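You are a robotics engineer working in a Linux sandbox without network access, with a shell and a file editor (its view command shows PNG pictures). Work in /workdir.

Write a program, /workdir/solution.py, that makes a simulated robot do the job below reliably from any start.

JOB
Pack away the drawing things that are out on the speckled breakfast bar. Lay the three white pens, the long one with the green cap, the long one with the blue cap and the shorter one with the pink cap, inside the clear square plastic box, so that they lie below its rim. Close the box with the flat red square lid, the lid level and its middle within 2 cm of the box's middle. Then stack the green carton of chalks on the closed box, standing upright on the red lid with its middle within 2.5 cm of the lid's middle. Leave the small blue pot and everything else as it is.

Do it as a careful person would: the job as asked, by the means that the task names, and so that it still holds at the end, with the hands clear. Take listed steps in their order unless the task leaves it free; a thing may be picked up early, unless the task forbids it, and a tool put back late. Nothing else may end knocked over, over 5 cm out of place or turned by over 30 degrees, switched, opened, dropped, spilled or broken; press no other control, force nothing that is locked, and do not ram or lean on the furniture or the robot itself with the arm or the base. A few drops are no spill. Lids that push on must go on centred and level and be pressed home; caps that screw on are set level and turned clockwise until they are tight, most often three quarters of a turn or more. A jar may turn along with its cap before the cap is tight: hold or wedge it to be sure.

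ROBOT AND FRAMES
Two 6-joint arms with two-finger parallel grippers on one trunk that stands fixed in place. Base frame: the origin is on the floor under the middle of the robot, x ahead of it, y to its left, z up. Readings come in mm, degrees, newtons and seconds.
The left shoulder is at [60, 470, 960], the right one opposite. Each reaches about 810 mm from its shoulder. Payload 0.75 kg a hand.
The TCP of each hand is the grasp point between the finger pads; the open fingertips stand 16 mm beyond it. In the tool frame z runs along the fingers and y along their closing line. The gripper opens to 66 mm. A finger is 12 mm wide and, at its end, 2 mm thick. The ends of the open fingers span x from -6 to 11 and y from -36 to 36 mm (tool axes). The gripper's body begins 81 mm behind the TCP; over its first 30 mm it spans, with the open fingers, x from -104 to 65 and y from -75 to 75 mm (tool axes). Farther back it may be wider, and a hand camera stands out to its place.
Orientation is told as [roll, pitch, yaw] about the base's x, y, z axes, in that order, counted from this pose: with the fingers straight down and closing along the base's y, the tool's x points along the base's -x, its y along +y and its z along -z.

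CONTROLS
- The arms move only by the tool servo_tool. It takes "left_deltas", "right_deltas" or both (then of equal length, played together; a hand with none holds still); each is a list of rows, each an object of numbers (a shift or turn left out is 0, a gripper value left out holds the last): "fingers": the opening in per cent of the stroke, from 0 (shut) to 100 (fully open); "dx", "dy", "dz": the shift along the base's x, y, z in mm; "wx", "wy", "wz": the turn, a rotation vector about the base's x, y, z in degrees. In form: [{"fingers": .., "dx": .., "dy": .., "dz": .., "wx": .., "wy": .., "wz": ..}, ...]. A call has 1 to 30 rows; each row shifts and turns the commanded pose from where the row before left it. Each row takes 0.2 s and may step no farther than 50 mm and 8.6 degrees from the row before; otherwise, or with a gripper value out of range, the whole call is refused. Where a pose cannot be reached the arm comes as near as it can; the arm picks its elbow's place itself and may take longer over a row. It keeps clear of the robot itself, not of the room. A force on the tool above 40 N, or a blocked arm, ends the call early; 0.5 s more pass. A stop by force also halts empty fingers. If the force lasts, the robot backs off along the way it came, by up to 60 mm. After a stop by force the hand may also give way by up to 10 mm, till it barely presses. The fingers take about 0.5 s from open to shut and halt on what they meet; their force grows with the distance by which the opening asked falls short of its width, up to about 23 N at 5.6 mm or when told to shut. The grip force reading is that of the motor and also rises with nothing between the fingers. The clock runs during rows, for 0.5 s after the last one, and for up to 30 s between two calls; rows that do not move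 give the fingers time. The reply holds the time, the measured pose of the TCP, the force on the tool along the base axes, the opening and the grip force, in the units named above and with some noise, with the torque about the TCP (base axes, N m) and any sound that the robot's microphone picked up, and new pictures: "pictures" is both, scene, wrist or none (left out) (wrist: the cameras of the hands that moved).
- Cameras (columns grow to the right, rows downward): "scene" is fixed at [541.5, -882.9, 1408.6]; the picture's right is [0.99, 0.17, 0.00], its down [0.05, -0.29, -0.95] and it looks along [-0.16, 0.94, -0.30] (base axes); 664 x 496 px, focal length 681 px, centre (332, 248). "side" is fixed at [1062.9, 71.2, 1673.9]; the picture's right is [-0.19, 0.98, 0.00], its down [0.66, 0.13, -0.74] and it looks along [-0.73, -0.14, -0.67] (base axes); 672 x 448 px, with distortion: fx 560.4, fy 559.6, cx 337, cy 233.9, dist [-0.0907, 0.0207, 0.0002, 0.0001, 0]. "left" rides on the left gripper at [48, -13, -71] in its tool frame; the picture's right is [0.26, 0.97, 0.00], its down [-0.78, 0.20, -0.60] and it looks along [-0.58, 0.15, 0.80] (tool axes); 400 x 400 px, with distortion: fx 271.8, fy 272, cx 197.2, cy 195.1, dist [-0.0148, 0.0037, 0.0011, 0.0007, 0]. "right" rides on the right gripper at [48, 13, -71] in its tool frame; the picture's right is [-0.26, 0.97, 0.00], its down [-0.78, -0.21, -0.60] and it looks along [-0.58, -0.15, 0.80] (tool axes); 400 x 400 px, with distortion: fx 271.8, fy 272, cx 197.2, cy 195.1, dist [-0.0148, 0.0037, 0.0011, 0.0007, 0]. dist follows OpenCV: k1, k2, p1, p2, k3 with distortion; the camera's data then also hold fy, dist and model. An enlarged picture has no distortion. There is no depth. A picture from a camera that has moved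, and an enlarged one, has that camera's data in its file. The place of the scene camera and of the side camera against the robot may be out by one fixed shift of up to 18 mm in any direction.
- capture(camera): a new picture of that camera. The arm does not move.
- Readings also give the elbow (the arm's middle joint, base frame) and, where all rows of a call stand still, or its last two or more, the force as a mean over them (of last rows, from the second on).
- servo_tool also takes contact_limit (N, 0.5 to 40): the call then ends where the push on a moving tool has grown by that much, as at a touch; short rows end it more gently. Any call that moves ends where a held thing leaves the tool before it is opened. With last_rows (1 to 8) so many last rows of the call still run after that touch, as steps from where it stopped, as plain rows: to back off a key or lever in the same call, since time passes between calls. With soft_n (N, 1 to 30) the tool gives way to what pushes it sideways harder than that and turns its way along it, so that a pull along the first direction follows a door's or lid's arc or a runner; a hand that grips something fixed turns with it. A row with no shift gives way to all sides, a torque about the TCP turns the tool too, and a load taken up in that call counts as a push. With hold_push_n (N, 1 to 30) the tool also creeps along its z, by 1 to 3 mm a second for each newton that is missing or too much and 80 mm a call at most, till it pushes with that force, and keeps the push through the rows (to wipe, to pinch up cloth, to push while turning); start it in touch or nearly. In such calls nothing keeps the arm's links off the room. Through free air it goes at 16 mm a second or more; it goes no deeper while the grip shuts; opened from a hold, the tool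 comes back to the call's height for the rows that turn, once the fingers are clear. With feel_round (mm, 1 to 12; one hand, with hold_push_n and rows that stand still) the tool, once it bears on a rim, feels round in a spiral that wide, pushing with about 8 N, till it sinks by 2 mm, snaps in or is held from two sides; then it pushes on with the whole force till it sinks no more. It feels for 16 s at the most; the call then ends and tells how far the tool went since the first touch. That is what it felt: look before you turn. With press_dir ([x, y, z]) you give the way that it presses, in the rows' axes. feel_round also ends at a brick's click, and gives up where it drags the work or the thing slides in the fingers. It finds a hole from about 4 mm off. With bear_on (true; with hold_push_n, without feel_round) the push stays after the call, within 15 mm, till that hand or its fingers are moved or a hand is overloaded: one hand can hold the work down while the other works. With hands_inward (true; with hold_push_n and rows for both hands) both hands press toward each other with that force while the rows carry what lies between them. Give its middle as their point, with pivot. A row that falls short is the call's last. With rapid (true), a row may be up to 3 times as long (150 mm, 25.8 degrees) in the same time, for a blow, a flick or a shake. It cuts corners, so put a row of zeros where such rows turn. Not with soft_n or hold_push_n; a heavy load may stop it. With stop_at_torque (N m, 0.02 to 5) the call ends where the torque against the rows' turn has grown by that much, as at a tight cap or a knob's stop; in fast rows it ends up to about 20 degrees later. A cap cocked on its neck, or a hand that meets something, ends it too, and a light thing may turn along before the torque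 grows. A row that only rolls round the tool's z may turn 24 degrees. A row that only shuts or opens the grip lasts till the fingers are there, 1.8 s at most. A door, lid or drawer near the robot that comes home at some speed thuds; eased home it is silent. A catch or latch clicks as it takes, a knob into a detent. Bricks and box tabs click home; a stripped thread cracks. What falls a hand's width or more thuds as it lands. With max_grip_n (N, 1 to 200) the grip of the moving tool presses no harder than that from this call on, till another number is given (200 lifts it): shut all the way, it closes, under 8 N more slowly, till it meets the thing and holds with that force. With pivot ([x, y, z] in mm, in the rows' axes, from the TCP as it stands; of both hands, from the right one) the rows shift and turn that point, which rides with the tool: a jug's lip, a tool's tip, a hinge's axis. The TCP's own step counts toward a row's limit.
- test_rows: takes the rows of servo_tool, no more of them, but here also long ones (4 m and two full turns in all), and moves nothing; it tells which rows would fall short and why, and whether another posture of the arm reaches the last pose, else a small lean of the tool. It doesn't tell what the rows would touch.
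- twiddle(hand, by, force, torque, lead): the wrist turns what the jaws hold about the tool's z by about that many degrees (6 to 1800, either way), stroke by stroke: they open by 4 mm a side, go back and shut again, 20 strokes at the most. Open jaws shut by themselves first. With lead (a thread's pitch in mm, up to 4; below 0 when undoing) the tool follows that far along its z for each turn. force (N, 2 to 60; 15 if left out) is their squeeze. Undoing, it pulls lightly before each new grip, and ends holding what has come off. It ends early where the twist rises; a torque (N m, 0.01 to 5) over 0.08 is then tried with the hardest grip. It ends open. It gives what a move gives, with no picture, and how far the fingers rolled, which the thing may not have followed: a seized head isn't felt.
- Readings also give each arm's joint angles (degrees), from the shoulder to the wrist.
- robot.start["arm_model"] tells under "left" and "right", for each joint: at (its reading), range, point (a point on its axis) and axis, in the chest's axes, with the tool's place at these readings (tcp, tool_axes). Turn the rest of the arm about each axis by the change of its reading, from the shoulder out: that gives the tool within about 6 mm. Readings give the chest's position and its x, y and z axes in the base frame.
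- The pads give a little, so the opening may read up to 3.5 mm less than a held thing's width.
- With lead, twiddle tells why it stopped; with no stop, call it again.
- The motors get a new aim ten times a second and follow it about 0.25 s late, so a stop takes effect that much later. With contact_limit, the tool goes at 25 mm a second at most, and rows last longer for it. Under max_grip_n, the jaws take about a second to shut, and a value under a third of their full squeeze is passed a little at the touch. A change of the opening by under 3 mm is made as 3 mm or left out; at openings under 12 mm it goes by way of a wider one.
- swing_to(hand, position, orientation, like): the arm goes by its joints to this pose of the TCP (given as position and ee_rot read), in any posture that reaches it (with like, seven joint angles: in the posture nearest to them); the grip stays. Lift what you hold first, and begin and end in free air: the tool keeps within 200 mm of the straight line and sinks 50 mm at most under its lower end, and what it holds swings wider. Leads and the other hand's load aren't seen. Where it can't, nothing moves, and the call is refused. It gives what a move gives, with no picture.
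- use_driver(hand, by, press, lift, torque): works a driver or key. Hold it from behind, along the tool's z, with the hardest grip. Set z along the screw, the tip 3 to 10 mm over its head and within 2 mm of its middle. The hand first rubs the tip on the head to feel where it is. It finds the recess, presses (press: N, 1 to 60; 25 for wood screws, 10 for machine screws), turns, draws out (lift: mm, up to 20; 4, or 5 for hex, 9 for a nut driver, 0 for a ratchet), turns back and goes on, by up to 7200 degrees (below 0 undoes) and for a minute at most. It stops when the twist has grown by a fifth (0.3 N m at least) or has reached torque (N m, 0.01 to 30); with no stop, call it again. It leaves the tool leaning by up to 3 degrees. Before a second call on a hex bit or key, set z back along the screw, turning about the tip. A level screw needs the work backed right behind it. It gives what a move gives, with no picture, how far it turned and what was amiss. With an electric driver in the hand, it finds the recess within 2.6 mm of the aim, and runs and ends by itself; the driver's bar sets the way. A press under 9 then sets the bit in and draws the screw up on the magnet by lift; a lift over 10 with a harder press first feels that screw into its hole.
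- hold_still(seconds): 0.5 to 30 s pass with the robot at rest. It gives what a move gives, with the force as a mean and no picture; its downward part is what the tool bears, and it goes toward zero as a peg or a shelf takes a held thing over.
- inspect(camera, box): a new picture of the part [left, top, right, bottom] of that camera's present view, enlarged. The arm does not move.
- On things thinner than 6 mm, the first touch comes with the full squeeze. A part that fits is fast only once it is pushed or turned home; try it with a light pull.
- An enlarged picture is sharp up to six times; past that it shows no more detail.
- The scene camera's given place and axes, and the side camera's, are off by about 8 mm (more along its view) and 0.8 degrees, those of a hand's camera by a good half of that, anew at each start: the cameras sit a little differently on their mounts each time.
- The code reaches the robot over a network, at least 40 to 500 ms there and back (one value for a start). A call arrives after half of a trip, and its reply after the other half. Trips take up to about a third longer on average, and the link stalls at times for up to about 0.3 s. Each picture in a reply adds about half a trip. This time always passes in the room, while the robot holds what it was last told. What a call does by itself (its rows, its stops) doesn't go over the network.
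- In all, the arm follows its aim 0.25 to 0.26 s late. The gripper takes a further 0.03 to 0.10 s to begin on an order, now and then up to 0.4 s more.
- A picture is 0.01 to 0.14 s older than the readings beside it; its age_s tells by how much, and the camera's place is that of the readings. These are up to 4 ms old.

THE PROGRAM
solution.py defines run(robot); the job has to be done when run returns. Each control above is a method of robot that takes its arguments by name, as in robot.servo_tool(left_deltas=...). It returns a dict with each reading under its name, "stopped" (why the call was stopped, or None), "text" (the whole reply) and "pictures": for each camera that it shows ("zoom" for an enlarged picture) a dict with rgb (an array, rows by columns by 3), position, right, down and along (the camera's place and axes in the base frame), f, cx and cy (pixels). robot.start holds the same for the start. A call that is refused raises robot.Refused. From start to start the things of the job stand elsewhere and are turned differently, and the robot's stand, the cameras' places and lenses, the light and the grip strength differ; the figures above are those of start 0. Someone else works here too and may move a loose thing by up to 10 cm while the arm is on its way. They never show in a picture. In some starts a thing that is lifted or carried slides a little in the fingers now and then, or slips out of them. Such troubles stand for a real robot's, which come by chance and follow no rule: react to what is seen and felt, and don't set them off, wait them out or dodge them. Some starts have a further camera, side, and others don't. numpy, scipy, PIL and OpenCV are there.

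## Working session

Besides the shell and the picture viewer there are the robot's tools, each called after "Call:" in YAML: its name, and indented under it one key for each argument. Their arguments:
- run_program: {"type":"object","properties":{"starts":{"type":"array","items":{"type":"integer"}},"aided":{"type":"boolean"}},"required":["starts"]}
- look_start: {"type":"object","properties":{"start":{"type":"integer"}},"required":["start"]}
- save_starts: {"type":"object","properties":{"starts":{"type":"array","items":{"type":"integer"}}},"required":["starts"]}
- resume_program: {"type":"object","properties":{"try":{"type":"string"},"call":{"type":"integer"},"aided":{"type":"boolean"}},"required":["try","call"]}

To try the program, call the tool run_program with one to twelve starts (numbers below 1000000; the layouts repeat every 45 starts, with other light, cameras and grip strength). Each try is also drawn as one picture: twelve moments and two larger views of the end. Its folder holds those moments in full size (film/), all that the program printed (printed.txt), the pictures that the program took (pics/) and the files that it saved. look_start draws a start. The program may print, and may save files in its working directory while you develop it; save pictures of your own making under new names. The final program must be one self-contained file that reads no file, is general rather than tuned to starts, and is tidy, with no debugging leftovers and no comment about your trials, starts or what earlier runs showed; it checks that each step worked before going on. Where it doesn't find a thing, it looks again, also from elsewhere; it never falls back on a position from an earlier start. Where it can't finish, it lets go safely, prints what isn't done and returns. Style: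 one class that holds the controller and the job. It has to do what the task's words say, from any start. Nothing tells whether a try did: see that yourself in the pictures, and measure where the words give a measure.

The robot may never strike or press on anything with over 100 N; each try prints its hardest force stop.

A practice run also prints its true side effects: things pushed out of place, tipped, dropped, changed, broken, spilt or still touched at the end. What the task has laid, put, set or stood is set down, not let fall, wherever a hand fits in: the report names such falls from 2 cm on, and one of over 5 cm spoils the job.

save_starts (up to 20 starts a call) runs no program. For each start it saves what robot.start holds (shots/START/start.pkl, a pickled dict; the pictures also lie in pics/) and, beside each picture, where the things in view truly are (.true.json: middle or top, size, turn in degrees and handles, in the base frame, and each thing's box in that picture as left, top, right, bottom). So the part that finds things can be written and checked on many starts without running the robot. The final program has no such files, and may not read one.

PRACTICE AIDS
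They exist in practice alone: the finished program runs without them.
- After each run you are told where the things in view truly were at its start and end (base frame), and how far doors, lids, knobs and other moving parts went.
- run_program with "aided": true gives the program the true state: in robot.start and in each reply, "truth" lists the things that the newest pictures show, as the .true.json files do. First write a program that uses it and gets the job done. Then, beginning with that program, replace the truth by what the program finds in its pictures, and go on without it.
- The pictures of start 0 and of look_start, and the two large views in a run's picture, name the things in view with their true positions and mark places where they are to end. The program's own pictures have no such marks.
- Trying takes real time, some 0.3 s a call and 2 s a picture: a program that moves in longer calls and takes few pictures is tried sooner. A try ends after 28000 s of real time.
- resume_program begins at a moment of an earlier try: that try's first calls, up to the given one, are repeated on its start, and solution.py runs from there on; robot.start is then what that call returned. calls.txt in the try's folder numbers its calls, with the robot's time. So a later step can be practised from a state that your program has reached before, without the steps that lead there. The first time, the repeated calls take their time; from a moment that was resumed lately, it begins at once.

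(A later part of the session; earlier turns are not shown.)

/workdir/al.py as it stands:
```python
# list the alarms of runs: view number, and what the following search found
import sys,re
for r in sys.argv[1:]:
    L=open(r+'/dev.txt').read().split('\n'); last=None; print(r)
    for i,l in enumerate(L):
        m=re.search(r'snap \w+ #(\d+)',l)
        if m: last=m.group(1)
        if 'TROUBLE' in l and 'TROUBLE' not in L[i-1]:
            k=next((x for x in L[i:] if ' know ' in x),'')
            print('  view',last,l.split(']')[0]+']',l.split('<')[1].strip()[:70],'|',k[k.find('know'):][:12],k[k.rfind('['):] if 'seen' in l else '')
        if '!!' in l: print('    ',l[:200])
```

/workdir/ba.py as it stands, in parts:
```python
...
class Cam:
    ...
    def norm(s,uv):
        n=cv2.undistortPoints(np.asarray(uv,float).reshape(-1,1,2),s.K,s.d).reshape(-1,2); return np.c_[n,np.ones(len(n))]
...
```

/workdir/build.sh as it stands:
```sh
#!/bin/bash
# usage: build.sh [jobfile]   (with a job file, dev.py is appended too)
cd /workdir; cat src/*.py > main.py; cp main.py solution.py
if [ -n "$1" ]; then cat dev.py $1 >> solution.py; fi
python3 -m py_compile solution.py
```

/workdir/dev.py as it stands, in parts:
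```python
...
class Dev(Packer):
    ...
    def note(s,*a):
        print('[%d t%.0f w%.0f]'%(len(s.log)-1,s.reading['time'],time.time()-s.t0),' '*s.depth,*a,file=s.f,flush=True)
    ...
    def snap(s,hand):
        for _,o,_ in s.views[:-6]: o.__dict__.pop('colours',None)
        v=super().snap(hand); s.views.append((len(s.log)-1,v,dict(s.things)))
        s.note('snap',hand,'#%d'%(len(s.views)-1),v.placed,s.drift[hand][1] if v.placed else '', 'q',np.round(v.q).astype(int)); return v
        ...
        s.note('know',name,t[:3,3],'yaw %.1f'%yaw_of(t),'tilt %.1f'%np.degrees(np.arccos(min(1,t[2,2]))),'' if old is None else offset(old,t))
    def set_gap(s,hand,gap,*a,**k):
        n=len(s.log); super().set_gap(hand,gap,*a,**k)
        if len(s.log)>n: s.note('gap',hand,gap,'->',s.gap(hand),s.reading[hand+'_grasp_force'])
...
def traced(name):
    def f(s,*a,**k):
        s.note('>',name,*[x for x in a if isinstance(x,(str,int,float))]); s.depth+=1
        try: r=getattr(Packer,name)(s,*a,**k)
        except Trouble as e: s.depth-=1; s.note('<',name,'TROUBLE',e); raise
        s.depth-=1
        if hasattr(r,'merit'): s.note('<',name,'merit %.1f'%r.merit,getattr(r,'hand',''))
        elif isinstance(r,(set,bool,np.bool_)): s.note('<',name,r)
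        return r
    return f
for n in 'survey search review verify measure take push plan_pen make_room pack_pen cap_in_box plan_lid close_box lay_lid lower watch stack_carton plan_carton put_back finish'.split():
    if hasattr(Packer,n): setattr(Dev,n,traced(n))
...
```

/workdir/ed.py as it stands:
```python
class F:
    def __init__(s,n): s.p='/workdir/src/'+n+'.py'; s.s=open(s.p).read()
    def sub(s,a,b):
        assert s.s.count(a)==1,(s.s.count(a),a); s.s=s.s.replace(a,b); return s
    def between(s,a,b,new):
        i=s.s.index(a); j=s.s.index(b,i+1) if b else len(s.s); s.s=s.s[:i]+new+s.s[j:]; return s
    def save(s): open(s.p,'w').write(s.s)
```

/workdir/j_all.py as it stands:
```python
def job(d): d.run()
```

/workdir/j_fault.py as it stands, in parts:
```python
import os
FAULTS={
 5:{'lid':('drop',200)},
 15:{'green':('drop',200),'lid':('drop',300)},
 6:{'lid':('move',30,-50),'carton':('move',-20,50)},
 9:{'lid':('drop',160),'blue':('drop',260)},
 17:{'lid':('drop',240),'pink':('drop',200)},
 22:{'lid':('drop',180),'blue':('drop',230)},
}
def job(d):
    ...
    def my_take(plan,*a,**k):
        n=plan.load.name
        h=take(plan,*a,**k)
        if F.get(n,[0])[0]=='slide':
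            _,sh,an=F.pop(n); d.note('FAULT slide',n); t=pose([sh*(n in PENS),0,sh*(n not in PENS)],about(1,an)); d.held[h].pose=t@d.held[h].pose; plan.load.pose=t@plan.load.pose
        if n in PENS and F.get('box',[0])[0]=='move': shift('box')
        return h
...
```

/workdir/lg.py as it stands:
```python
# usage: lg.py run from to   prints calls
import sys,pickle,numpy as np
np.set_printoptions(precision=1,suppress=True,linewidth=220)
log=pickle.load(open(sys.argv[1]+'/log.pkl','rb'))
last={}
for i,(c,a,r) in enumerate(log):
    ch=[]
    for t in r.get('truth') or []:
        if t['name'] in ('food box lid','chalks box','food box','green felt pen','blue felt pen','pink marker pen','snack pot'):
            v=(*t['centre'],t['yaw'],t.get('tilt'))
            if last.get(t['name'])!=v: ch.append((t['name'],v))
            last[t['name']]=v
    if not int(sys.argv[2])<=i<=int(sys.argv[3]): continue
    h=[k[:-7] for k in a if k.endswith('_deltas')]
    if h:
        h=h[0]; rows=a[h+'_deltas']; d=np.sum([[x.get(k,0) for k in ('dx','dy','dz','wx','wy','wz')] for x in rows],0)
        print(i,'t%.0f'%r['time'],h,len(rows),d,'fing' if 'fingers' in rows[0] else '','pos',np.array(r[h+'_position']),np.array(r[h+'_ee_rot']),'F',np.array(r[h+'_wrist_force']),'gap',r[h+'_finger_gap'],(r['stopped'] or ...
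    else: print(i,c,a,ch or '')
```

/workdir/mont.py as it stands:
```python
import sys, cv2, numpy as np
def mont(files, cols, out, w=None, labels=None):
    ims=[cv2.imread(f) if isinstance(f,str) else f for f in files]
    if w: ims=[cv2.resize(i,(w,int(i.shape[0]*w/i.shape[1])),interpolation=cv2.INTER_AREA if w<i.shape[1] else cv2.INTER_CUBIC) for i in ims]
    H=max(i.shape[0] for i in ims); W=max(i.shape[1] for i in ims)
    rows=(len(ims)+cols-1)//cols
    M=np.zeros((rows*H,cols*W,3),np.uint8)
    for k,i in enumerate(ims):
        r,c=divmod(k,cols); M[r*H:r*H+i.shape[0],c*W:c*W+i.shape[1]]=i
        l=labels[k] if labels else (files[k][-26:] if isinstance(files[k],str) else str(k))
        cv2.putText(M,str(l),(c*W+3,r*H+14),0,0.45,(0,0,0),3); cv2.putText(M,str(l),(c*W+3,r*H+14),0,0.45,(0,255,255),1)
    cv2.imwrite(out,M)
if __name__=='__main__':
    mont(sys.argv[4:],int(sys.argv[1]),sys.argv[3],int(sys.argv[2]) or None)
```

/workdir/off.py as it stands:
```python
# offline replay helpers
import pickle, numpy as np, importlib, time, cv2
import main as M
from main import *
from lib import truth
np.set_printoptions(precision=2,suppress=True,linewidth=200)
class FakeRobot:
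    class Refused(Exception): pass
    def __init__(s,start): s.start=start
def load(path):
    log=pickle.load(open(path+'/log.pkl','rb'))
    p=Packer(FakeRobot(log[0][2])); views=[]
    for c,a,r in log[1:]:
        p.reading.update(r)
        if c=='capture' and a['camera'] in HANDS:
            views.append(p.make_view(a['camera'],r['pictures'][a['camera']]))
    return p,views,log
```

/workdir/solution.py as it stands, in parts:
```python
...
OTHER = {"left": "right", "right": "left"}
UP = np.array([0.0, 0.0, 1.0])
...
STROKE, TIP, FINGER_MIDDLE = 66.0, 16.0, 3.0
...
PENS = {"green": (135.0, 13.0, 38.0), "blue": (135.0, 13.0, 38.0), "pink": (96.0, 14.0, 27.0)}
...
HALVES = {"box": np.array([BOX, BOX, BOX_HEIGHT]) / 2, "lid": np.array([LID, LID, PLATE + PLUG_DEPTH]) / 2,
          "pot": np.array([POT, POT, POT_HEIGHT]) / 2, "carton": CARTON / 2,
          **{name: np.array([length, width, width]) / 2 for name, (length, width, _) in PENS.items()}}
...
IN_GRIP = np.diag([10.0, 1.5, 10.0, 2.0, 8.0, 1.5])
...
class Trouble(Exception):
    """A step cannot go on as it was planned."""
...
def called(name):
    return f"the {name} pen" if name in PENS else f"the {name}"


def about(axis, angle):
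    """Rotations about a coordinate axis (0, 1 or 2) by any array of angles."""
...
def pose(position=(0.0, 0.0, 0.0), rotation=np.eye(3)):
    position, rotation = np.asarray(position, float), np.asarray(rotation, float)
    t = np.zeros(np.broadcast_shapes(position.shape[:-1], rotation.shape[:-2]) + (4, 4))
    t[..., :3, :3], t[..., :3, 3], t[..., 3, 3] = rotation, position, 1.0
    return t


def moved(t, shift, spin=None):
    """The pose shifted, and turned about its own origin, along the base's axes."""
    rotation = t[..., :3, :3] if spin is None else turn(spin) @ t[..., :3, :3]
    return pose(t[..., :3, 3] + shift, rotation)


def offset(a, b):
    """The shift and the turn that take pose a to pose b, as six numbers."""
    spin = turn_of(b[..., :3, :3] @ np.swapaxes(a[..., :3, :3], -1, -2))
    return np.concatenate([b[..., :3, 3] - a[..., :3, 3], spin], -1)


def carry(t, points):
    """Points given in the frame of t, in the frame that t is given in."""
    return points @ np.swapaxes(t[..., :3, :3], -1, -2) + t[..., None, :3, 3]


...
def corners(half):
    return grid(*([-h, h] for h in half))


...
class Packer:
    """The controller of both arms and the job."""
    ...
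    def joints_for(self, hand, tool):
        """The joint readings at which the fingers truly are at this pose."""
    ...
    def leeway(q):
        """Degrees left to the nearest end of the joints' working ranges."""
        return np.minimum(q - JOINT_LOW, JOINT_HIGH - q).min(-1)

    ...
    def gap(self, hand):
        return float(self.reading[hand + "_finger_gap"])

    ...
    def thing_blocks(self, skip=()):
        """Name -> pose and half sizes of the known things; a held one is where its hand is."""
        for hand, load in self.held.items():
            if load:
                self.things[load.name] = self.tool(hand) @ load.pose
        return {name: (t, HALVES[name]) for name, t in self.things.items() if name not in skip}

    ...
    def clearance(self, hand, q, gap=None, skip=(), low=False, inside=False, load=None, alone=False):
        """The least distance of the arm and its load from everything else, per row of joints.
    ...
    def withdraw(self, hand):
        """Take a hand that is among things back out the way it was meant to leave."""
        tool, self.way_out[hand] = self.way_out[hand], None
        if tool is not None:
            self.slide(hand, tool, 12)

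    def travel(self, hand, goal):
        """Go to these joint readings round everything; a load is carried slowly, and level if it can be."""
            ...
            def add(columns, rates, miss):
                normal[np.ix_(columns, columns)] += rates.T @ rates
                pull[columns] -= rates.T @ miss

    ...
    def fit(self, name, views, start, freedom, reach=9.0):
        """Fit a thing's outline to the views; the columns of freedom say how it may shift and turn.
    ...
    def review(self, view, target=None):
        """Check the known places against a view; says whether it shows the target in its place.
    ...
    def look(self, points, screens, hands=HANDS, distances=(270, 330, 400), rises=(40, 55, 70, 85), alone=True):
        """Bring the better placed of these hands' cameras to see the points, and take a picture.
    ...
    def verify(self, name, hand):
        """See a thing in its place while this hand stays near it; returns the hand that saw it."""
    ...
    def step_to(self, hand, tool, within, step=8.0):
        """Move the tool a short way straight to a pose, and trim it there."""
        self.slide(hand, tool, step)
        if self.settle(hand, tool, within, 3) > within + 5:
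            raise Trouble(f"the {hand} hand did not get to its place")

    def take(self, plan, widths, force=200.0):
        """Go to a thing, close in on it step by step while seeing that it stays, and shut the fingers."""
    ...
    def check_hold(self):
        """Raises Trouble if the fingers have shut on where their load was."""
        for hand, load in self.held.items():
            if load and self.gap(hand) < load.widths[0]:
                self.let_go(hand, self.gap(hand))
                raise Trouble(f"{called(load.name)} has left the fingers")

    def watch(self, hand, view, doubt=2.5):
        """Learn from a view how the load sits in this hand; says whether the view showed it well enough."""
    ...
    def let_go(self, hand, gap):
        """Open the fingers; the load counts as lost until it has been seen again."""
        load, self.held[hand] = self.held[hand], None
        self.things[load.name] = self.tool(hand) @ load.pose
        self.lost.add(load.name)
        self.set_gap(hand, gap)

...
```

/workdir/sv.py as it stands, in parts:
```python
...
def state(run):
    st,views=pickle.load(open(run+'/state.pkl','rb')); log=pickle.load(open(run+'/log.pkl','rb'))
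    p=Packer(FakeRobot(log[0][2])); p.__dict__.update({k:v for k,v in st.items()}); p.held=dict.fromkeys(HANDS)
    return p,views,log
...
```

Call:
run_program:
  starts: [5,15,6,9,17,22]
  aided: true

```text
start 5: the program ran to its end; ended at 510 s after 224 calls; force stops 0; side effects: none; picture: runs/018_start5/film.png
truly, at the start (base frame, mm): green felt pen middle [362.0, -180.0, 916.0], turned 90.0 degrees; food box middle [417.0, -40.0, 945.0], turned -175.0 degrees; blue felt pen middle [362.0, 70.0, 916.0], turned 90.0 degrees; pink marker pen middle [550.0, -98.0, 917.0], turned 0.0 degrees; food box lid middle [450.0, -300.0, 966.0], turned 0.0 degrees; chalks box middle [674.0, -122.0, 1000.0], turned 0.0 degrees; snack pot middle [450.0, -300.0, 935.0], turned 0.0 degrees
truly, at the end (base frame, mm): green felt pen middle [413.0, -39.0, 920.0], turned 56.0 degrees; food box middle [418.0, -38.0, 945.0], turned -175.0 degrees; blue felt pen middle [429.0, -22.0, 930.0], turned 139.0 degrees; pink marker pen middle [481.0, -23.0, 928.0], turned 8.0 degrees; food box lid middle [417.0, -37.0, 981.0], turned 5.0 degrees; chalks box middle [414.0, -31.0, 1078.0], turned -10.0 degrees; snack pot middle [450.0, -303.0, 935.0], turned 2.0 degrees
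truly, parts that move: near bar stool seat turns from -180 (shut) to 180 (open) degrees: -0 at the start, -0 to -0 on the way, -0 at the end
Trouble: the lid has left the fingers.
The pens are in the box, the lid is on and the carton stands on it.

start 15: the program ran to its end; ended at 530 s after 228 calls; force stops 0; side effects: felt pen was dropped, not set down; green felt pen was let fall 9 cm into its place; picture: runs/018_start15/film.png
truly, at the start (base frame, mm): green felt pen middle [312.0, -180.0, 916.0], turned 90.0 degrees; food box middle [366.0, -52.0, 945.0], turned -164.0 degrees; blue felt pen middle [312.0, 70.0, 916.0], turned 90.0 degrees; pink marker pen middle [500.0, -98.0, 917.0], turned 0.0 degrees; food box lid middle [400.0, -300.0, 966.0], turned 0.0 degrees; chalks box middle [677.0, -102.0, 1000.0], turned 0.0 degrees; snack pot middle [400.0, -300.0, 935.0], turned 0.0 degrees; bunch of chrysanthemums middle [690.0, -431.0, 1142.0], turned 0.0 degrees
truly, at the end (base frame, mm): green felt pen middle [382.0, -115.0, 920.0], turned 81.0 degrees; food box middle [366.0, -52.0, 945.0], turned -164.0 degrees; blue felt pen middle [368.0, -49.0, 920.0], turned 60.0 degrees; pink marker pen middle [380.0, -32.0, 921.0], turned 60.0 degrees; food box lid middle [367.0, -53.0, 981.0], turned 16.0 degrees; chalks box middle [364.0, -49.0, 1078.0], turned -20.0 degrees; snack pot middle [400.0, -300.0, 935.0], turned 0.0 degrees; dumpling press lever middle [380.0, -789.0, 1023.0], turned to 105.0 degrees (shut 0.0, open 105.0)
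truly, parts that move: dumpling press lever turns from 0 (shut) to 105 (open) degrees: 105 at the start, 105 to 105 on the way, 105 at the end; near bar stool seat turns from -180 (shut) to 180 (open) degrees: -0 at the start, -0 to -0 on the way, -0 at the end
Trouble: the green pen has left the fingers.
Trouble: the lid has left the fingers.
The pens are in the box, the lid is on and the carton stands on it.

start 6: the program ran to its end; ended at 454 s after 223 calls; force stops 0; side effects: none; picture: runs/018_start6/film.png
truly, at the start (base frame, mm): green felt pen middle [312.0, -180.0, 916.0], turned 90.0 degrees; food box middle [361.0, -37.0, 945.0], turned 81.0 degrees; blue felt pen middle [312.0, 70.0, 916.0], turned 90.0 degrees; pink marker pen middle [500.0, -98.0, 917.0], turned 0.0 degrees; food box lid middle [400.0, -300.0, 966.0], turned 0.0 degrees; chalks box middle [667.0, -99.0, 1000.0], turned 0.0 degrees; snack pot middle [400.0, -300.0, 935.0], turned 0.0 degrees
truly, at the end (base frame, mm): green felt pen middle [359.0, -42.0, 920.0], turned 135.0 degrees; food box middle [347.0, -27.0, 945.0], turned 83.0 degrees; blue felt pen middle [368.0, -28.0, 933.0], turned -146.0 degrees; pink marker pen middle [312.0, -32.0, 928.0], turned 36.0 degrees; food box lid middle [346.0, -28.0, 981.0], turned -7.0 degrees; chalks box middle [346.0, -26.0, 1078.0], turned -11.0 degrees; snack pot middle [400.0, -300.0, 935.0], turned 0.0 degrees
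truly, parts that move: dumpling press lever turns from 0 (shut) to 105 (open) degrees: 105 at the start, 105 to 105 on the way, 105 at the end; near bar stool seat turns from -180 (shut) to 180 (open) degrees: -0 at the start, -0 to -0 on the way, -0 at the end
Trouble: not seen where expected: the box.
Trouble: not seen where expected: the lid.
Trouble: not seen where expected: the carton.
The pens are in the box, the lid is on and the carton stands on it.

start 9: the program ran to its end; ended at 623 s after 222 calls; force stops 0; side effects: box lid is still touched; felt pen was dropped, not set down; blue felt pen was let fall 14 cm into its place; picture: runs/018_start9/film.png
truly, at the start (base frame, mm): green felt pen middle [312.0, -180.0, 916.0], turned 90.0 degrees; food box middle [356.0, -54.0, 945.0], turned -36.0 degrees; blue felt pen middle [312.0, 70.0, 916.0], turned 90.0 degrees; pink marker pen middle [500.0, -98.0, 917.0], turned 0.0 degrees; food box lid middle [400.0, -300.0, 966.0], turned 0.0 degrees; chalks box middle [679.0, -126.0, 1000.0], turned 0.0 degrees; snack pot middle [400.0, -300.0, 935.0], turned 0.0 degrees
truly, at the end (base frame, mm): green felt pen middle [356.0, -55.0, 920.0], turned 102.0 degrees; food box middle [357.0, -52.0, 945.0], turned -36.0 degrees; blue felt pen middle [359.0, -35.0, 920.0], turned 36.0 degrees; pink marker pen middle [359.0, -78.0, 921.0], turned -80.0 degrees; food box lid middle [123.0, -189.0, 839.0], turned 112.0 degrees; chalks box middle [679.0, -126.0, 1000.0], turned 0.0 degrees; snack pot middle [400.0, -300.0, 935.0], turned 0.0 degrees; dumpling press lever middle [380.0, -789.0, 1023.0], turned to 105.0 degrees (shut 0.0, open 105.0)
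truly, parts that move: dumpling press lever turns from 0 (shut) to 105 (open) degrees: 105 at the start, 105 to 105 on the way, 105 at the end; near bar stool seat turns from -180 (shut) to 180 (open) degrees: -0 at the start, -0 to -0 on the way, -0 at the end
Trouble: the blue pen has left the fingers.
Trouble: the lid has left the fingers.
Trouble: the lid was not found.
Trouble: the lid was not found.
Trouble: the lid was not found.
Trouble: the lid was not found.
Not done: the box is not closed; the carton does not stand on the lid.

start 17: the program ran to its end; ended at 460 s after 214 calls; force stops 0; side effects: marker pen was dropped, not set down; pink marker pen was let fall 10 cm into its place; picture: runs/018_start17/film.png
truly, at the start (base frame, mm): green felt pen middle [362.0, 70.0, 916.0], turned 90.0 degrees; food box middle [400.0, 184.0, 945.0], turned 180.0 degrees; blue felt pen middle [362.0, 320.0, 916.0], turned 90.0 degrees; pink marker pen middle [550.0, 152.0, 917.0], turned 0.0 degrees; food box lid middle [450.0, -50.0, 966.0], turned 0.0 degrees; chalks box middle [676.0, 137.0, 1000.0], turned 0.0 degrees; dumpling press lever middle [430.0, -539.0, 1023.0], turned to 105.0 degrees (shut 0.0, open 105.0); dumpling press middle [430.0, -642.0, 935.0], turned 0.0 degrees; lettuce heart middle [564.0, -474.0, 942.0], turned 0.0 degrees; lettuce heart middle [571.0, -416.0, 940.0], turned 3.0 degrees; salad board middle [565.0, -440.0, 915.0], turned 0.0 degrees; snack pot middle [450.0, -50.0, 935.0], turned 0.0 degrees; filled dumpling wrapper middle [600.0, -605.0, 931.0], turned 0.0 degrees; blue-sprig dumpling plate middle [600.0, -640.0, 919.0], turned 86.0 degrees; filled dumpling wrapper middle [600.0,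 -675.0, 931.0], turned 0.0 degrees
truly, at the end (base frame, mm): green felt pen middle [409.0, 174.0, 920.0], turned 141.0 degrees; food box middle [400.0, 184.0, 945.0], turned 180.0 degrees; blue felt pen middle [386.0, 177.0, 931.0], turned 52.0 degrees; pink marker pen middle [459.0, 167.0, 921.0], turned -113.0 degrees; food box lid middle [398.0, 181.0, 981.0], turned 0.0 degrees; chalks box middle [396.0, 178.0, 1078.0], turned 30.0 degrees; dumpling press lever middle [430.0, -539.0, 1023.0], turned to 105.0 degrees (shut 0.0, open 105.0); dumpling press middle [430.0, -642.0, 935.0], turned 0.0 degrees; lettuce heart middle [564.0, -474.0, 942.0], turned 0.0 degrees; lettuce heart middle [571.0, -416.0, 940.0], turned 3.0 degrees; salad board middle [565.0, -440.0, 915.0], turned 0.0 degrees
truly, parts that move: dumpling press lever turns from 0 (shut) to 105 (open) degrees: 105 at the start, 105 to 105 on the way, 105 at the end; near bar stool seat turns from -180 (shut) to 180 (open) degrees: -0 at the start, -0 to -0 on the way, -0 at the end
Trouble: the pink pen has left the fingers.
Trouble: the lid has left the fingers.
The pens are in the box, the lid is on and the carton stands on it.

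start 22: the program ran to its end; ended at 466 s after 238 calls; force stops 0; side effects: felt pen was dropped, not set down; blue felt pen was let fall 12 cm into its place; picture: runs/018_start22/film.png
truly, at the start (base frame, mm): green felt pen middle [362.0, -30.0, 916.0], turned 90.0 degrees; food box middle [399.0, 85.0, 945.0], turned 14.0 degrees; blue felt pen middle [362.0, 220.0, 916.0], turned 90.0 degrees; pink marker pen middle [550.0, 52.0, 917.0], turned 0.0 degrees; food box lid middle [450.0, -150.0, 966.0], turned 0.0 degrees; chalks box middle [694.0, 100.0, 1000.0], turned 0.0 degrees; snack pot middle [450.0, -150.0, 935.0], turned 0.0 degrees
truly, at the end (base frame, mm): green felt pen middle [389.0, 74.0, 920.0], turned 68.0 degrees; food box middle [399.0, 88.0, 945.0], turned 13.0 degrees; blue felt pen middle [384.0, 139.0, 920.0], turned 102.0 degrees; pink marker pen middle [402.0, 65.0, 933.0], turned -30.0 degrees; food box lid middle [399.0, 87.0, 981.0], turned 12.0 degrees; chalks box middle [399.0, 85.0, 1078.0], turned 30.0 degrees; dumpling press lever middle [430.0, -639.0, 1023.0], turned to 105.0 degrees (shut 0.0, open 105.0); snack pot middle [451.0, -155.0, 935.0], turned 3.0 degrees; lettuce heart middle [571.0, -516.0, 940.0], turned 3.0 degrees
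truly, parts that move: dumpling press lever turns from 0 (shut) to 105 (open) degrees: 105 at the start, 105 to 105 on the way, 105 at the end; near bar stool seat turns from -180 (shut) to 180 (open) degrees: -0 at the start, -0 to -0 on the way, -0 at the end
Trouble: the blue pen has left the fingers.
Trouble: the lid has left the fingers.
The pens are in the box, the lid is on and the carton stands on it.
```

```bash
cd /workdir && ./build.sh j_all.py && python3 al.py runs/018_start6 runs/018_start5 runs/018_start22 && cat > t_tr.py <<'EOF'
# true track of one thing in an aided run
import sys,pickle
log=pickle.load(open(sys.argv[1]+'/log.pkl','rb')); last=None
for i,(c,a,r) in enumerate(log):
    for t in r.get('truth') or []:
        if t['name']==sys.argv[2] and (t['centre'],t['tilt'])!=last:
            last=(t['centre'],t['tilt']); print(i,c,round(r['time']),t['centre'],t['yaw'],t['tilt'],'L',r.get('left_position'),'R',r.get('right_position'))
EOF
python3 t_tr.py runs/018_start6 'food box'; python3 t_tr.py runs/018_start9 'food box lid'; grep -n -B8 -A8 "FAULT drop lid" runs/018_start9/dev.txt | cut -c1-160; grep -c "push lid" runs/018_*/dev.txt
```

```text
runs/018_start6
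  view 32 [99 t204 w464] review TROUBLE not seen where expected: the box | know box [34 [-13.7   9.9   0.    0.   -0.    2.1]
  view 40 [122 t247 w571] review TROUBLE not seen where expected: the lid | know lid [ 4 [-30.9  49.6   1.3   0.    0.3  89.9]
  view 62 [191 t386 w874] review TROUBLE not seen where expected: the carton | know carton  [ 18.6 -50.   -0.    0.    0.  179.9]
runs/018_start5
  view 45 [132 t308 w614] lower TROUBLE the lid has left the fingers | know lid [ 4 
runs/018_start22
  view 26 [74 t157 w367] pack_pen TROUBLE the blue pen has left the fingers | know blue [3 
  view 43 [128 t252 w566] lower TROUBLE the lid has left the fingers | know lid [39 
0 start 0 [361.0, -37.0, 945.0] 81.0 0 L [300.4, 470.4, 1169.0] R [296.5, -194.3, 1172.4]
75 servo_tool 162 [348.0, -22.0, 945.0] 83.0 0 L [212.3, 399.5, 1166.9] R [384.8, -55.8, 982.9]
76 servo_tool 163 [347.0, -21.0, 945.0] 84.0 0 L [212.3, 399.5, 1167.0] R [383.5, -56.7, 976.7]
77 servo_tool 165 [347.0, -22.0, 945.0] 84.0 0 L [212.2, 399.5, 1167.0] R [382.0, -56.7, 957.4]
78 servo_tool 166 [347.0, -25.0, 945.0] 84.0 0 L [212.2, 399.6, 1167.0] R [382.8, -57.4, 953.8]
79 servo_tool 169 [347.0, -27.0, 945.0] 83.0 0 L [212.3, 399.4, 1167.2] R [384.5, -62.2, 1068.4]
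0 start 0 [400.0, -300.0, 966.0] 0.0 0 L [300.4, 469.9, 1170.6] R [279.6, -217.9, 1173.2]
117 servo_tool 263 [400.0, -300.0, 967.0] 0.0 0 L [408.7, -163.4, 1089.5] R [317.2, -264.1, 967.7]
118 servo_tool 266 [399.0, -298.0, 997.0] 1.0 1 L [408.9, -163.3, 1089.4] R [316.2, -263.2, 996.1]
120 servo_tool 273 [399.0, -298.0, 998.0] 1.0 1 L [216.3, 400.4, 1165.9] R [316.2, -263.1, 997.4]
121 servo_tool 276 [357.0, -110.0, 1015.0] 44.0 1 L [216.0, 400.6, 1165.4] R [273.7, -134.3, 1014.7]
122 servo_tool 278 [356.0, -109.0, 988.0] 44.0 4 L [215.9, 400.8, 1165.2] R [273.7, -132.7, 1015.3]
124 servo_tool 285 [130.0, -187.0, 839.0] 109.0 0 L [215.4, 401.0, 1164.7] R [227.2, -168.3, 1146.5]
162-[116 t261 w578]     > review lid
163-[116 t261 w578]      know lid [ 391.4 -300.5  966.6] yaw -0.4 tilt 0.5 [-0.  0. -0.  0.  0.  0.]
164-[116 t261 w578]     < review True
165-[117 t263 w583]     gap right 0 -> 12.8 33.0
166-[119 t266 w590]    snap left #41 True [ 0.3  0.3  0.5 -0.1  0.2 -0.2] q [  62   45   34   -3   40 -129]
167-[119 t266 w590]    > watch right
168-[119 t266 w590]    < watch True
169-[119 t266 w590]    > lower right box
170:[121 t276 w617]     FAULT drop lid
171-[123 t279 w625]    < lower TROUBLE the lid has left the fingers
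172-[123 t279 w625]   < lay_lid TROUBLE the lid has left the fingers
173-[123 t279 w625]  < close_box TROUBLE the lid has left the fingers
174-[123 t279 w625]  > search lid
175-[125 t285 w641]   snap right #42 True [-0.   0.3  0.  -0.2  0.5 -0.1] q [ 92 -11 106 -62  89 -37]
176-[127 t290 w654]   snap right #43 True [-0.1  0.6  0.4 -0.1  0.1 -0.1] q [  99  -41  111  -65   76 -117]
177-[129 t294 w664]   snap right #44 True [-0.6 -0.3 -0.1 -0.2  0.1 -0.2] q [  67  -29  126  -47   54 -107]
178-[131 t298 w675]   snap right #45 True [-1.  -0.2 -0.1 -0.2  0.2  0.1] q [ 58  -4  93 -15  76 -81]
runs/018_start15/dev.txt:1
runs/018_start17/dev.txt:1
runs/018_start22/dev.txt:2
runs/018_start5/dev.txt:1
runs/018_start6/dev.txt:1
runs/018_start9/dev.txt:0Traceback (most recent call last):
  File "/workdir/t_tr.py", line 7, in <module>
    last=(t['centre'],t['tilt']); print(i,c,round(r['time']),t['centre'],t['yaw'],t['tilt'],'L',r.get('left_position'),'R',r.get('right_position'))
                                                  ~^^^^^^^^
KeyError: 'time'
```

View /workdir/runs/018_start9/film.png

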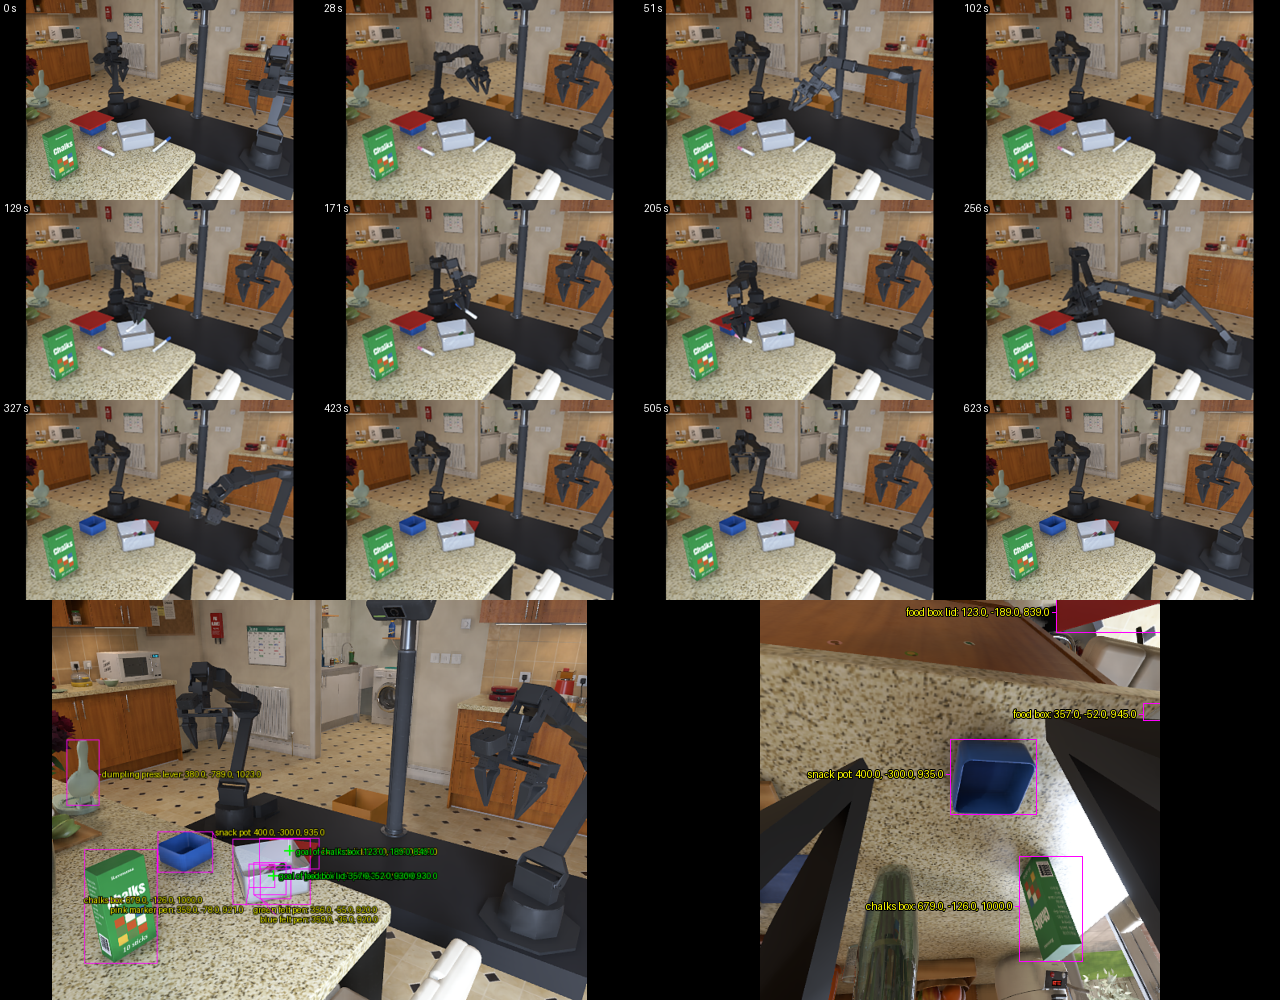

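```bash
cd /workdir && sed -i "s/round(r\['time'\])/round(r.get('time',-1))/" t_tr.py && awk '/> pack_pen blue/,/> pack_pen pink/' runs/018_start6/dev.txt | cut -c1-170 | tail -22; python3 t_tr.py runs/018_start6 'blue felt pen'; python3 lg.py runs/018_start6 70 80 | cut -c1-260
```

```text
[67 t145 w337]    snap right #24 True [-0.5  0.6  0.4 -0.1  0.1  0.1] q [ 73  40  54 -18  77  79]
[67 t145 w337]    > review blue
[67 t145 w337]     know blue [314.9  70.4 916.5] yaw 0.4 tilt 0.0 [ 0.2  0.   0.  -0.   0.  -0. ]
[67 t145 w337]    < review True
[68 t147 w340]    settle right [ 0.8  0.1 -0.2  0.  -0.2  0.1] -> [ 0.8  0.1 -0.2  0.  -0.2  0.1] 0
[69 t148 w343]    gap right 0 -> 11.5 27.9
[71 t157 w363]   > verify box right
[72 t157 w364]    snap right #25 True [-0.4 -0.3 -0.1  0.1  0.   0.1] q [ 48  26  53  10  88 -81]
[72 t157 w364]    > review box
[72 t157 w364]    < review True
[73 t159 w370]   settle right [ 0.8 -0.1 -0.8 -0.2  0.  -0.4] -> [ 0.8 -0.1 -0.8 -0.2  0.  -0.4] 0
[74 t159 w371]   snap right #26 True [-0.2 -0.2 -0.2  0.   0.1  0.1] q [ 48  24  63  10  79 -82]
[74 t159 w371]   > review
[74 t159 w371]   < review False
[76 t163 w379]   settle right [-1.  -1.8 -5.9 -0.4  0.4  0.5] -> [ 0.3 -0.9  0.3 -0.2  0.   0.5] 1
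[78 t166 w386]   gap right 22 -> 21.1 0.0
[80 t171 w395]   gap right 66.0 -> 66.0 0.0
[81 t171 w396]   snap right #27 True [-0.5 -0.2 -0.1 -0.   0.   0.1] q [ 48  25  54  10  88 -81]
[81 t171 w396]   > cap_in_box blue
[81 t171 w396]   < cap_in_box True
[81 t171 w396]   know blue [370.4 -28.7 919.5] yaw 127.1 tilt 0.0 [  0.    0.  -19.2  -2.1  23.3  -2.2]
[81 t171 w396]  > pack_pen pink
0 start 0 [312.0, 70.0, 916.0] 90.0 90 L [300.4, 470.4, 1169.0] R [296.5, -194.3, 1172.4]
69 servo_tool 148 [313.0, 70.0, 917.0] 90.0 90 L [212.6, 399.4, 1166.5] R [287.7, 59.3, 924.2]
70 servo_tool 150 [294.0, 67.0, 969.0] 91.0 90 L [212.6, 399.4, 1166.6] R [268.4, 55.8, 976.2]
71 servo_tool 157 [381.0, -34.0, 1032.0] -140.0 47 L [212.4, 399.4, 1166.8] R [385.0, -58.2, 1071.4]
73 servo_tool 159 [379.0, -33.0, 990.0] -140.0 47 L [212.3, 399.5, 1166.9] R [383.0, -57.2, 1029.8]
75 servo_tool 162 [375.0, -27.0, 951.0] -142.0 64 L [212.3, 399.5, 1166.9] R [384.8, -55.8, 982.9]
76 servo_tool 163 [373.0, -27.0, 947.0] -143.0 68 L [212.3, 399.5, 1167.0] R [383.5, -56.7, 976.7]
77 servo_tool 165 [367.0, -26.0, 934.0] -141.0 81 L [212.2, 399.5, 1167.0] R [382.0, -56.7, 957.4]
78 servo_tool 166 [368.0, -26.0, 933.0] -146.0 88 L [212.2, 399.6, 1167.0] R [382.8, -57.4, 953.8]
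79 servo_tool 169 [368.0, -28.0, 933.0] -146.0 90 L [212.3, 399.4, 1167.2] R [384.5, -62.2, 1068.4]
70 t150 right 9 [-20.9  -2.8  79.4   2.3  -0.5   1.2]  pos [268.4  55.8 976.2] [  5.5 -19.4  -3.8] F [ 0.7  2.  -6.8] gap 11.5  [] [('blue felt pen', (294.0, 67.0, 969.0, 91.0, 90))]
71 t157 right 28 [ 117.2 -114.3   70.9  -21.9  -18.5  127.3]  pos [ 385.   -58.2 1071.4] [-11.6 -11.6 130.7] F [-17.4 -18.2 -13.1] gap 11.4  [] [('blue felt pen', (381.0, -34.0, 1032.0, -140.0, 47))]
72 capture {'camera': 'right'} 
73 t159 right 8 [ -5.4   0.1 -26.8   1.2  -1.2  -0.5]  pos [ 383.   -57.2 1029.8] [-11.7 -11.7 130.4] F [17.3 18.6  6.8] gap 11.4  [] [('blue felt pen', (379.0, -33.0, 990.0, -140.0, 47))]
74 capture {'camera': 'right'} 
75 t162 right 9 [  2.8   2.4 -72.7  -1.8   1.6  -0.8]  pos [384.8 -55.8 982.9] [-12.1 -11.6 129.2] F [ 3.9  2.8 10.1] gap 11.4  [] [('green felt pen', (350.0, -20.0, 920.0, 127.0, 90)), ('food box', (348.0, -22.0, 945.0, 83.0, 0)), ('blue felt pen', (375.0, -2
76 t163 right 2 [ 0.  -2.6 -5.9 -0.4  0.4  0.4]  pos [383.5 -56.7 976.7] [-11.7 -11.7 129.1] F [3.6 3.3 8. ] gap 11.4  [] [('green felt pen', (348.0, -19.0, 920.0, 128.0, 90)), ('food box', (347.0, -21.0, 945.0, 84.0, 0)), ('blue felt pen', (373.0, -27.0, 947.
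77 t165 right 4 [  1.4  -1.6 -19.6  -0.2   0.    0.2]  pos [382.  -56.7 957.4] [-11.5 -11.8 130.1] F [2.3 5.4 9.6] gap 11.5  [] [('green felt pen', (359.0, -37.0, 921.0, 136.0, 90)), ('food box', (347.0, -22.0, 945.0, 84.0, 0)), ('blue felt pen', (367.0, -26.0
78 t166 right 2 [0. 0. 0. 0. 0. 0.] fing pos [382.8 -57.4 953.8] [-11.1 -11.6 130. ] F [-2.3 -0.9  5.9] gap 21.1  [] [('green felt pen', (359.0, -41.0, 920.0, 135.0, 90)), ('food box', (347.0, -25.0, 945.0, 84.0, 0)), ('blue felt pen', (368.0, -26.0, 933.0, -1
79 t169 right 14 [  2.7  -2.  121.9   0.5  -0.7   0.3]  pos [ 384.5  -62.2 1068.4] [-11.1 -11.2 130.5] F [-18.  -17.2 -13.5] gap 21.4  [] [('green felt pen', (359.0, -42.0, 920.0, 135.0, 90)), ('food box', (347.0, -27.0, 945.0, 83.0, 0)), ('blue felt pen', (36
80 t171 right 2 [0. 0. 0. 0. 0. 0.] fing pos [ 385.5  -62.7 1068.9] [-11.1 -11.3 130.4] F [-12.8 -13.6  -7.2] gap 66.0  [] 
```

```bash
cd /workdir && python3 sv.py runs/018_start6 19 20 25 26 31 32
```

```text
(no output)
```

View /workdir/v/sv.png

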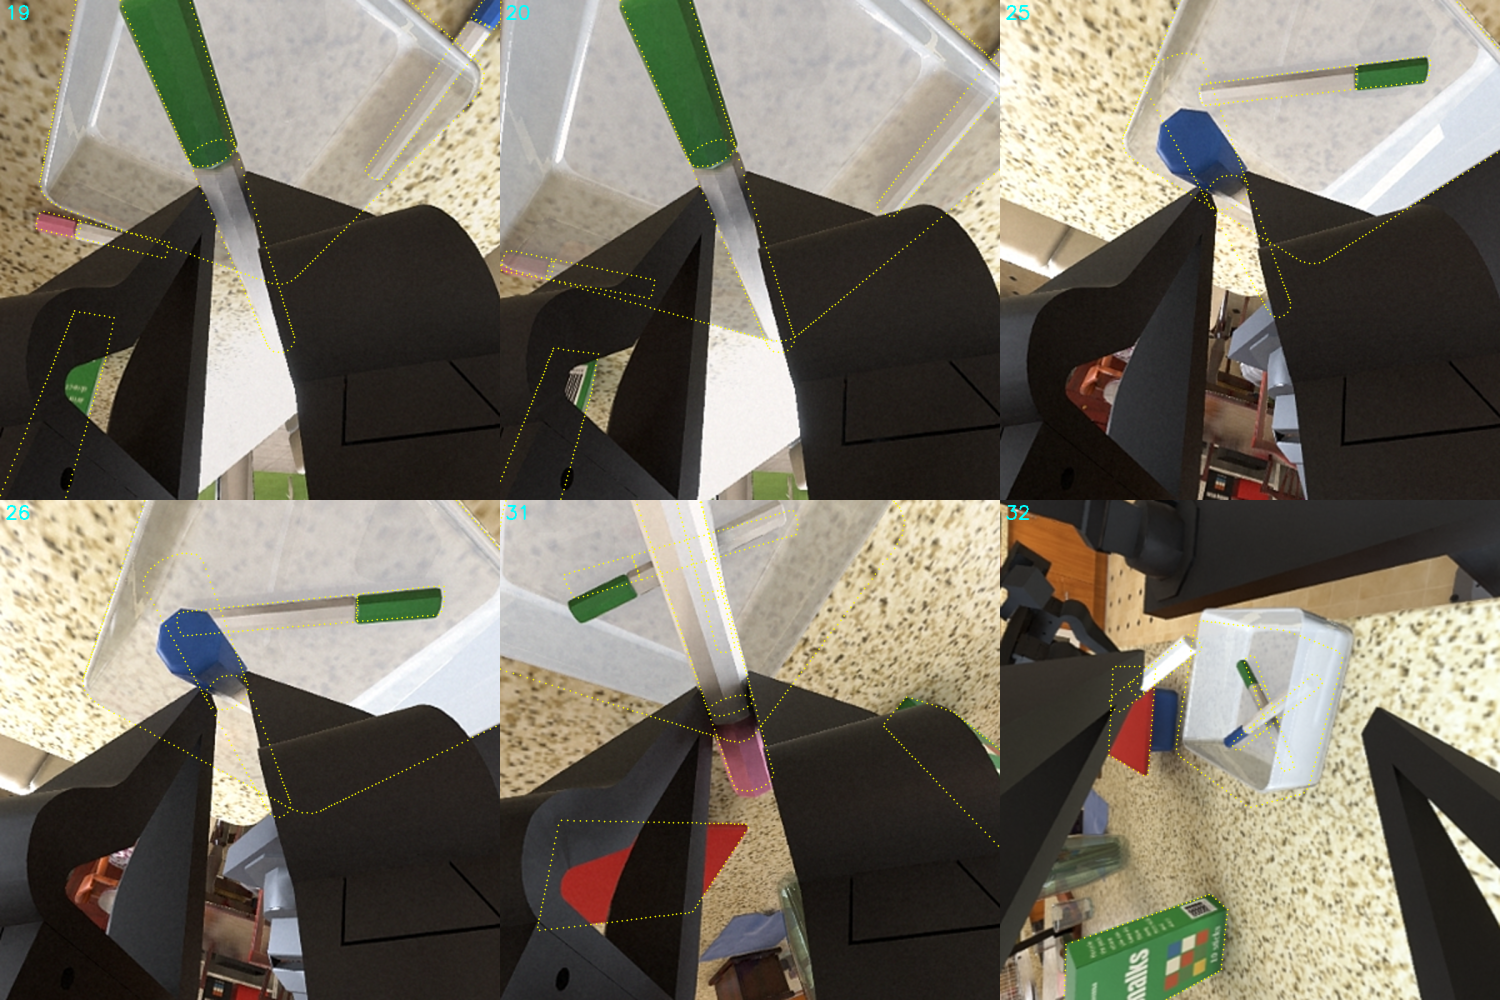

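```bash
cd /workdir && cat > /tmp/e5.py <<'EOF'
from ed import F
f=F('b_kin')
f.sub('''    def rest(self, hand):''','''    def stop_by(self, hand, tool):
        """Travel to a pose if the arm has room there; says whether it did."""
        q = self.joints_for(hand, tool)
        free = self.leeway(q) > 0 and self.clearance(hand, q)[0] > 20
        if free:
            self.travel(hand, q)
        return free

    def rest(self, hand):''').save()
f=F('e_job')
f.sub('''        above = self.joints_for(hand, moved(self.things[name] @ to_grip, plan.back + 85 * UP))
        if name not in PENS and self.leeway(above) > 0 and self.clearance(hand, above)[0] > 20:
            self.travel(hand, above)
''','''        if name not in PENS and self.stop_by(hand, moved(self.things[name] @ to_grip, plan.back + 85 * UP)):
''')
f.sub('''                self.let_go(hand, self.gap(hand))
''','''                self.let_go(hand, self.gap(hand))
                if load.name not in PENS:
                    self.way_out[hand] = self.tool(hand) @ pose(-45 * UP)
''')
f.between('    def watch(self','    def let_go(self','''    def watch(self, hand, view, doubt=2.5):
        """Learn from a view how the load sits in this hand; says whether the view showed it well enough.

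        The load may have swung about the pads. Raises Trouble if it has slid so far that a new plan is due.
        """
        self.check_hold()
        load, tool, pads = self.held[hand], self.tool(hand), np.array([FINGER_MIDDLE, 0, TIP - 7])
        freedom = block_diag(tool[:3, :3], tool[:3, :3]) @ IN_GRIP
        fits = []
        for swings, reach in (([0], 9.0), ([0], 20.0), (np.arange(-60, 61, 10), 9.0)):
            if not any(f.met > 0.75 for f in fits):
                starts = tool @ pose(pads, about(1, swings)) @ pose(-pads) @ load.pose
                fits += [f for f in (self.fit(load.name, [view], t, freedom, reach) for t in starts) if f.good]
        found = max(fits, key=lambda f: f.met * f.filling, default=None)
        if not found or found.doubt > doubt:
            return False
        ends = corners(HALVES[load.name])
        slid = np.linalg.norm(carry(found.pose, ends) - carry(tool @ load.pose, ends), axis=1).max()
        load.pose = np.linalg.inv(tool) @ found.pose
        if slid > 13:
            raise Trouble(f"{called(load.name)} has slid in the fingers")
        return True

    def oversee(self, hand, onto, looks):
        """Let the other hand look at this one's load and at where it goes; says whether it saw both."""
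        name = self.held[hand].name
        for attempt in range(looks):
            points = np.vstack([carry(t, corners(half)) for t, half in map(self.thing_blocks().get, (name, onto))])
            view = self.look(points, self.thing_blocks([name, onto, "box", *PENS]), rises=(30, 40, 55))
            if self.watch(hand, view, 2.5 + 0.5 * attempt) and self.review(view, onto):
                return True
        return False

    def lower(self, hand, onto, goal, heights):
        """Carry a load to the tool pose that goal gives and down by steps, watched by the other hand."""
        name = self.held[hand].name
        self.rest(OTHER[hand])
        self.travel(hand, self.joints_for(hand, moved(goal(), 32 * UP)))
        self.way_out[hand] = moved(self.tool(hand), 40 * UP)
        if not self.oversee(hand, onto, 4):
            self.lost.add(onto)
            raise Trouble(f"the {name} and the {onto} are not both to be seen")
        for height in heights:
            self.step_to(hand, moved(goal(), height * UP), 1.2 if height == heights[-1] else 3.0)
            view = self.snap(OTHER[hand])
            if not self.watch(hand, view, 5.0):
                raise Trouble(f"the {name} is no longer seen in the fingers")
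            self.review(view)

''')
f.sub('''            self.withdraw(self.take(plan, (7, 18)))
''','''            self.withdraw(self.take(plan, (7, 18)))
            self.stop_by(plan.hand, moved(self.tool(plan.hand), 65 * UP))
''')
f.sub('''        eye = self.verify("box", hand)
''','''        eye = OTHER[hand] if self.oversee(hand, "box", 2) else self.verify("box", hand)
''')
f.save()
EOF
python3 /tmp/e5.py && python3 - <<'EOF'
s=open('/workdir/dev.py').read()
if 'oversee' not in s:
    s=s.replace("lower watch","lower oversee watch")
    s=s.replace("    def set_gap(s","""    def watch0(s,hand,view,*a):
        load=s.held[hand]; old=load.pose
        try: return Packer.watch(s,hand,view,*a)
        finally: s.note('in hand',load.name,offset(old,load.pose))
    def set_gap(s""").replace("r=getattr(Packer,name)(s,*a,**k)","r=(Dev.watch0 if name=='watch' else getattr(Packer,name))(s,*a,**k)")
    open('/workdir/dev.py','w').write(s)
s=open('/workdir/j_fault.py').read()
i=s.index('FAULTS={'); j=s.index('def job')
s=s[:i]+'''FAULTS={
 2:{'green':('slide',0,25),'pink':('slide',0,-35)},
 7:{'blue':('slide',10,-20),'lid':('slide',5,20)},
 10:{'pink':('slide',8,15),'carton':('slide',5,15)},
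 9:{'lid':('drop',160)},
}
'''+s[j:]
s=s.replace("t=pose([sh*(n in PENS),0,sh*(n not in PENS)],about(1,an)); d.held[h].pose=t@d.held[h].pose; plan.load.pose=t@plan.load.pose","t=pose([3+sh*(n in PENS),0,9+sh*(n not in PENS)],about(1,an))@pose([-3,0,-9]); late[n]=t")
s=s.replace("way={}\n","way={}; late={}\n    oversee=d.oversee\n    def my_oversee(hand,*a):\n        l=d.held[hand]\n        if l.name in late: l.pose=late.pop(l.name)@l.pose; d.note('FAULT belief swung',l.name)\n        return oversee(hand,*a)\n    d.oversee=my_oversee\n")
open('/workdir/j_fault.py','w').write(s)
EOF
./build.sh j_fault.py; awk 'length>120 {print FILENAME":"FNR": "$0}' src/*.py
cat > t_tmp.py <<'EOF'
from sv import *
import time
p,views,log=state('runs/018_start6')
i,v,th=views[32]; p.things=dict(th)
for r in reversed(log[:i+1]):
    if 'right_position' in r[2]: p.reading.update(r[2]); break
p.drift['right']=None
tool=p.tool('right'); base=np.linalg.inv(tool)@th['pink']; pads=np.array([3,0,9.])
for sw in (0,10,-20,35,-45):
    p.held['right']=Record(name='pink',pose=pose(pads,about(1,sw))@pose(-pads)@base,widths=(7,18)); t0=time.time()
    try: r=p.watch('right',v,5)
    except Trouble as e: r=e
    print(sw,r,offset(base,p.held['right'].pose),'%.1fs'%(time.time()-t0))
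EOF
python3 t_tmp.py
```

```text
0 True [-8.14  0.16 -2.03 -0.06  1.24  0.06] 0.0s
10 True [-7.99  0.21 -1.77 -0.11  1.89  0.24] 0.0s
-20 the pink pen has slid in the fingers [-8.42  0.05 -2.46 -0.03  0.05 -0.36] 0.0s
35 the pink pen has slid in the fingers [-8.33  0.08 -2.41 -0.03  0.23 -0.25] 0.2s
-45 the pink pen has slid in the fingers [-8.33  0.08 -2.41 -0.03  0.23 -0.25] 0.2s
```

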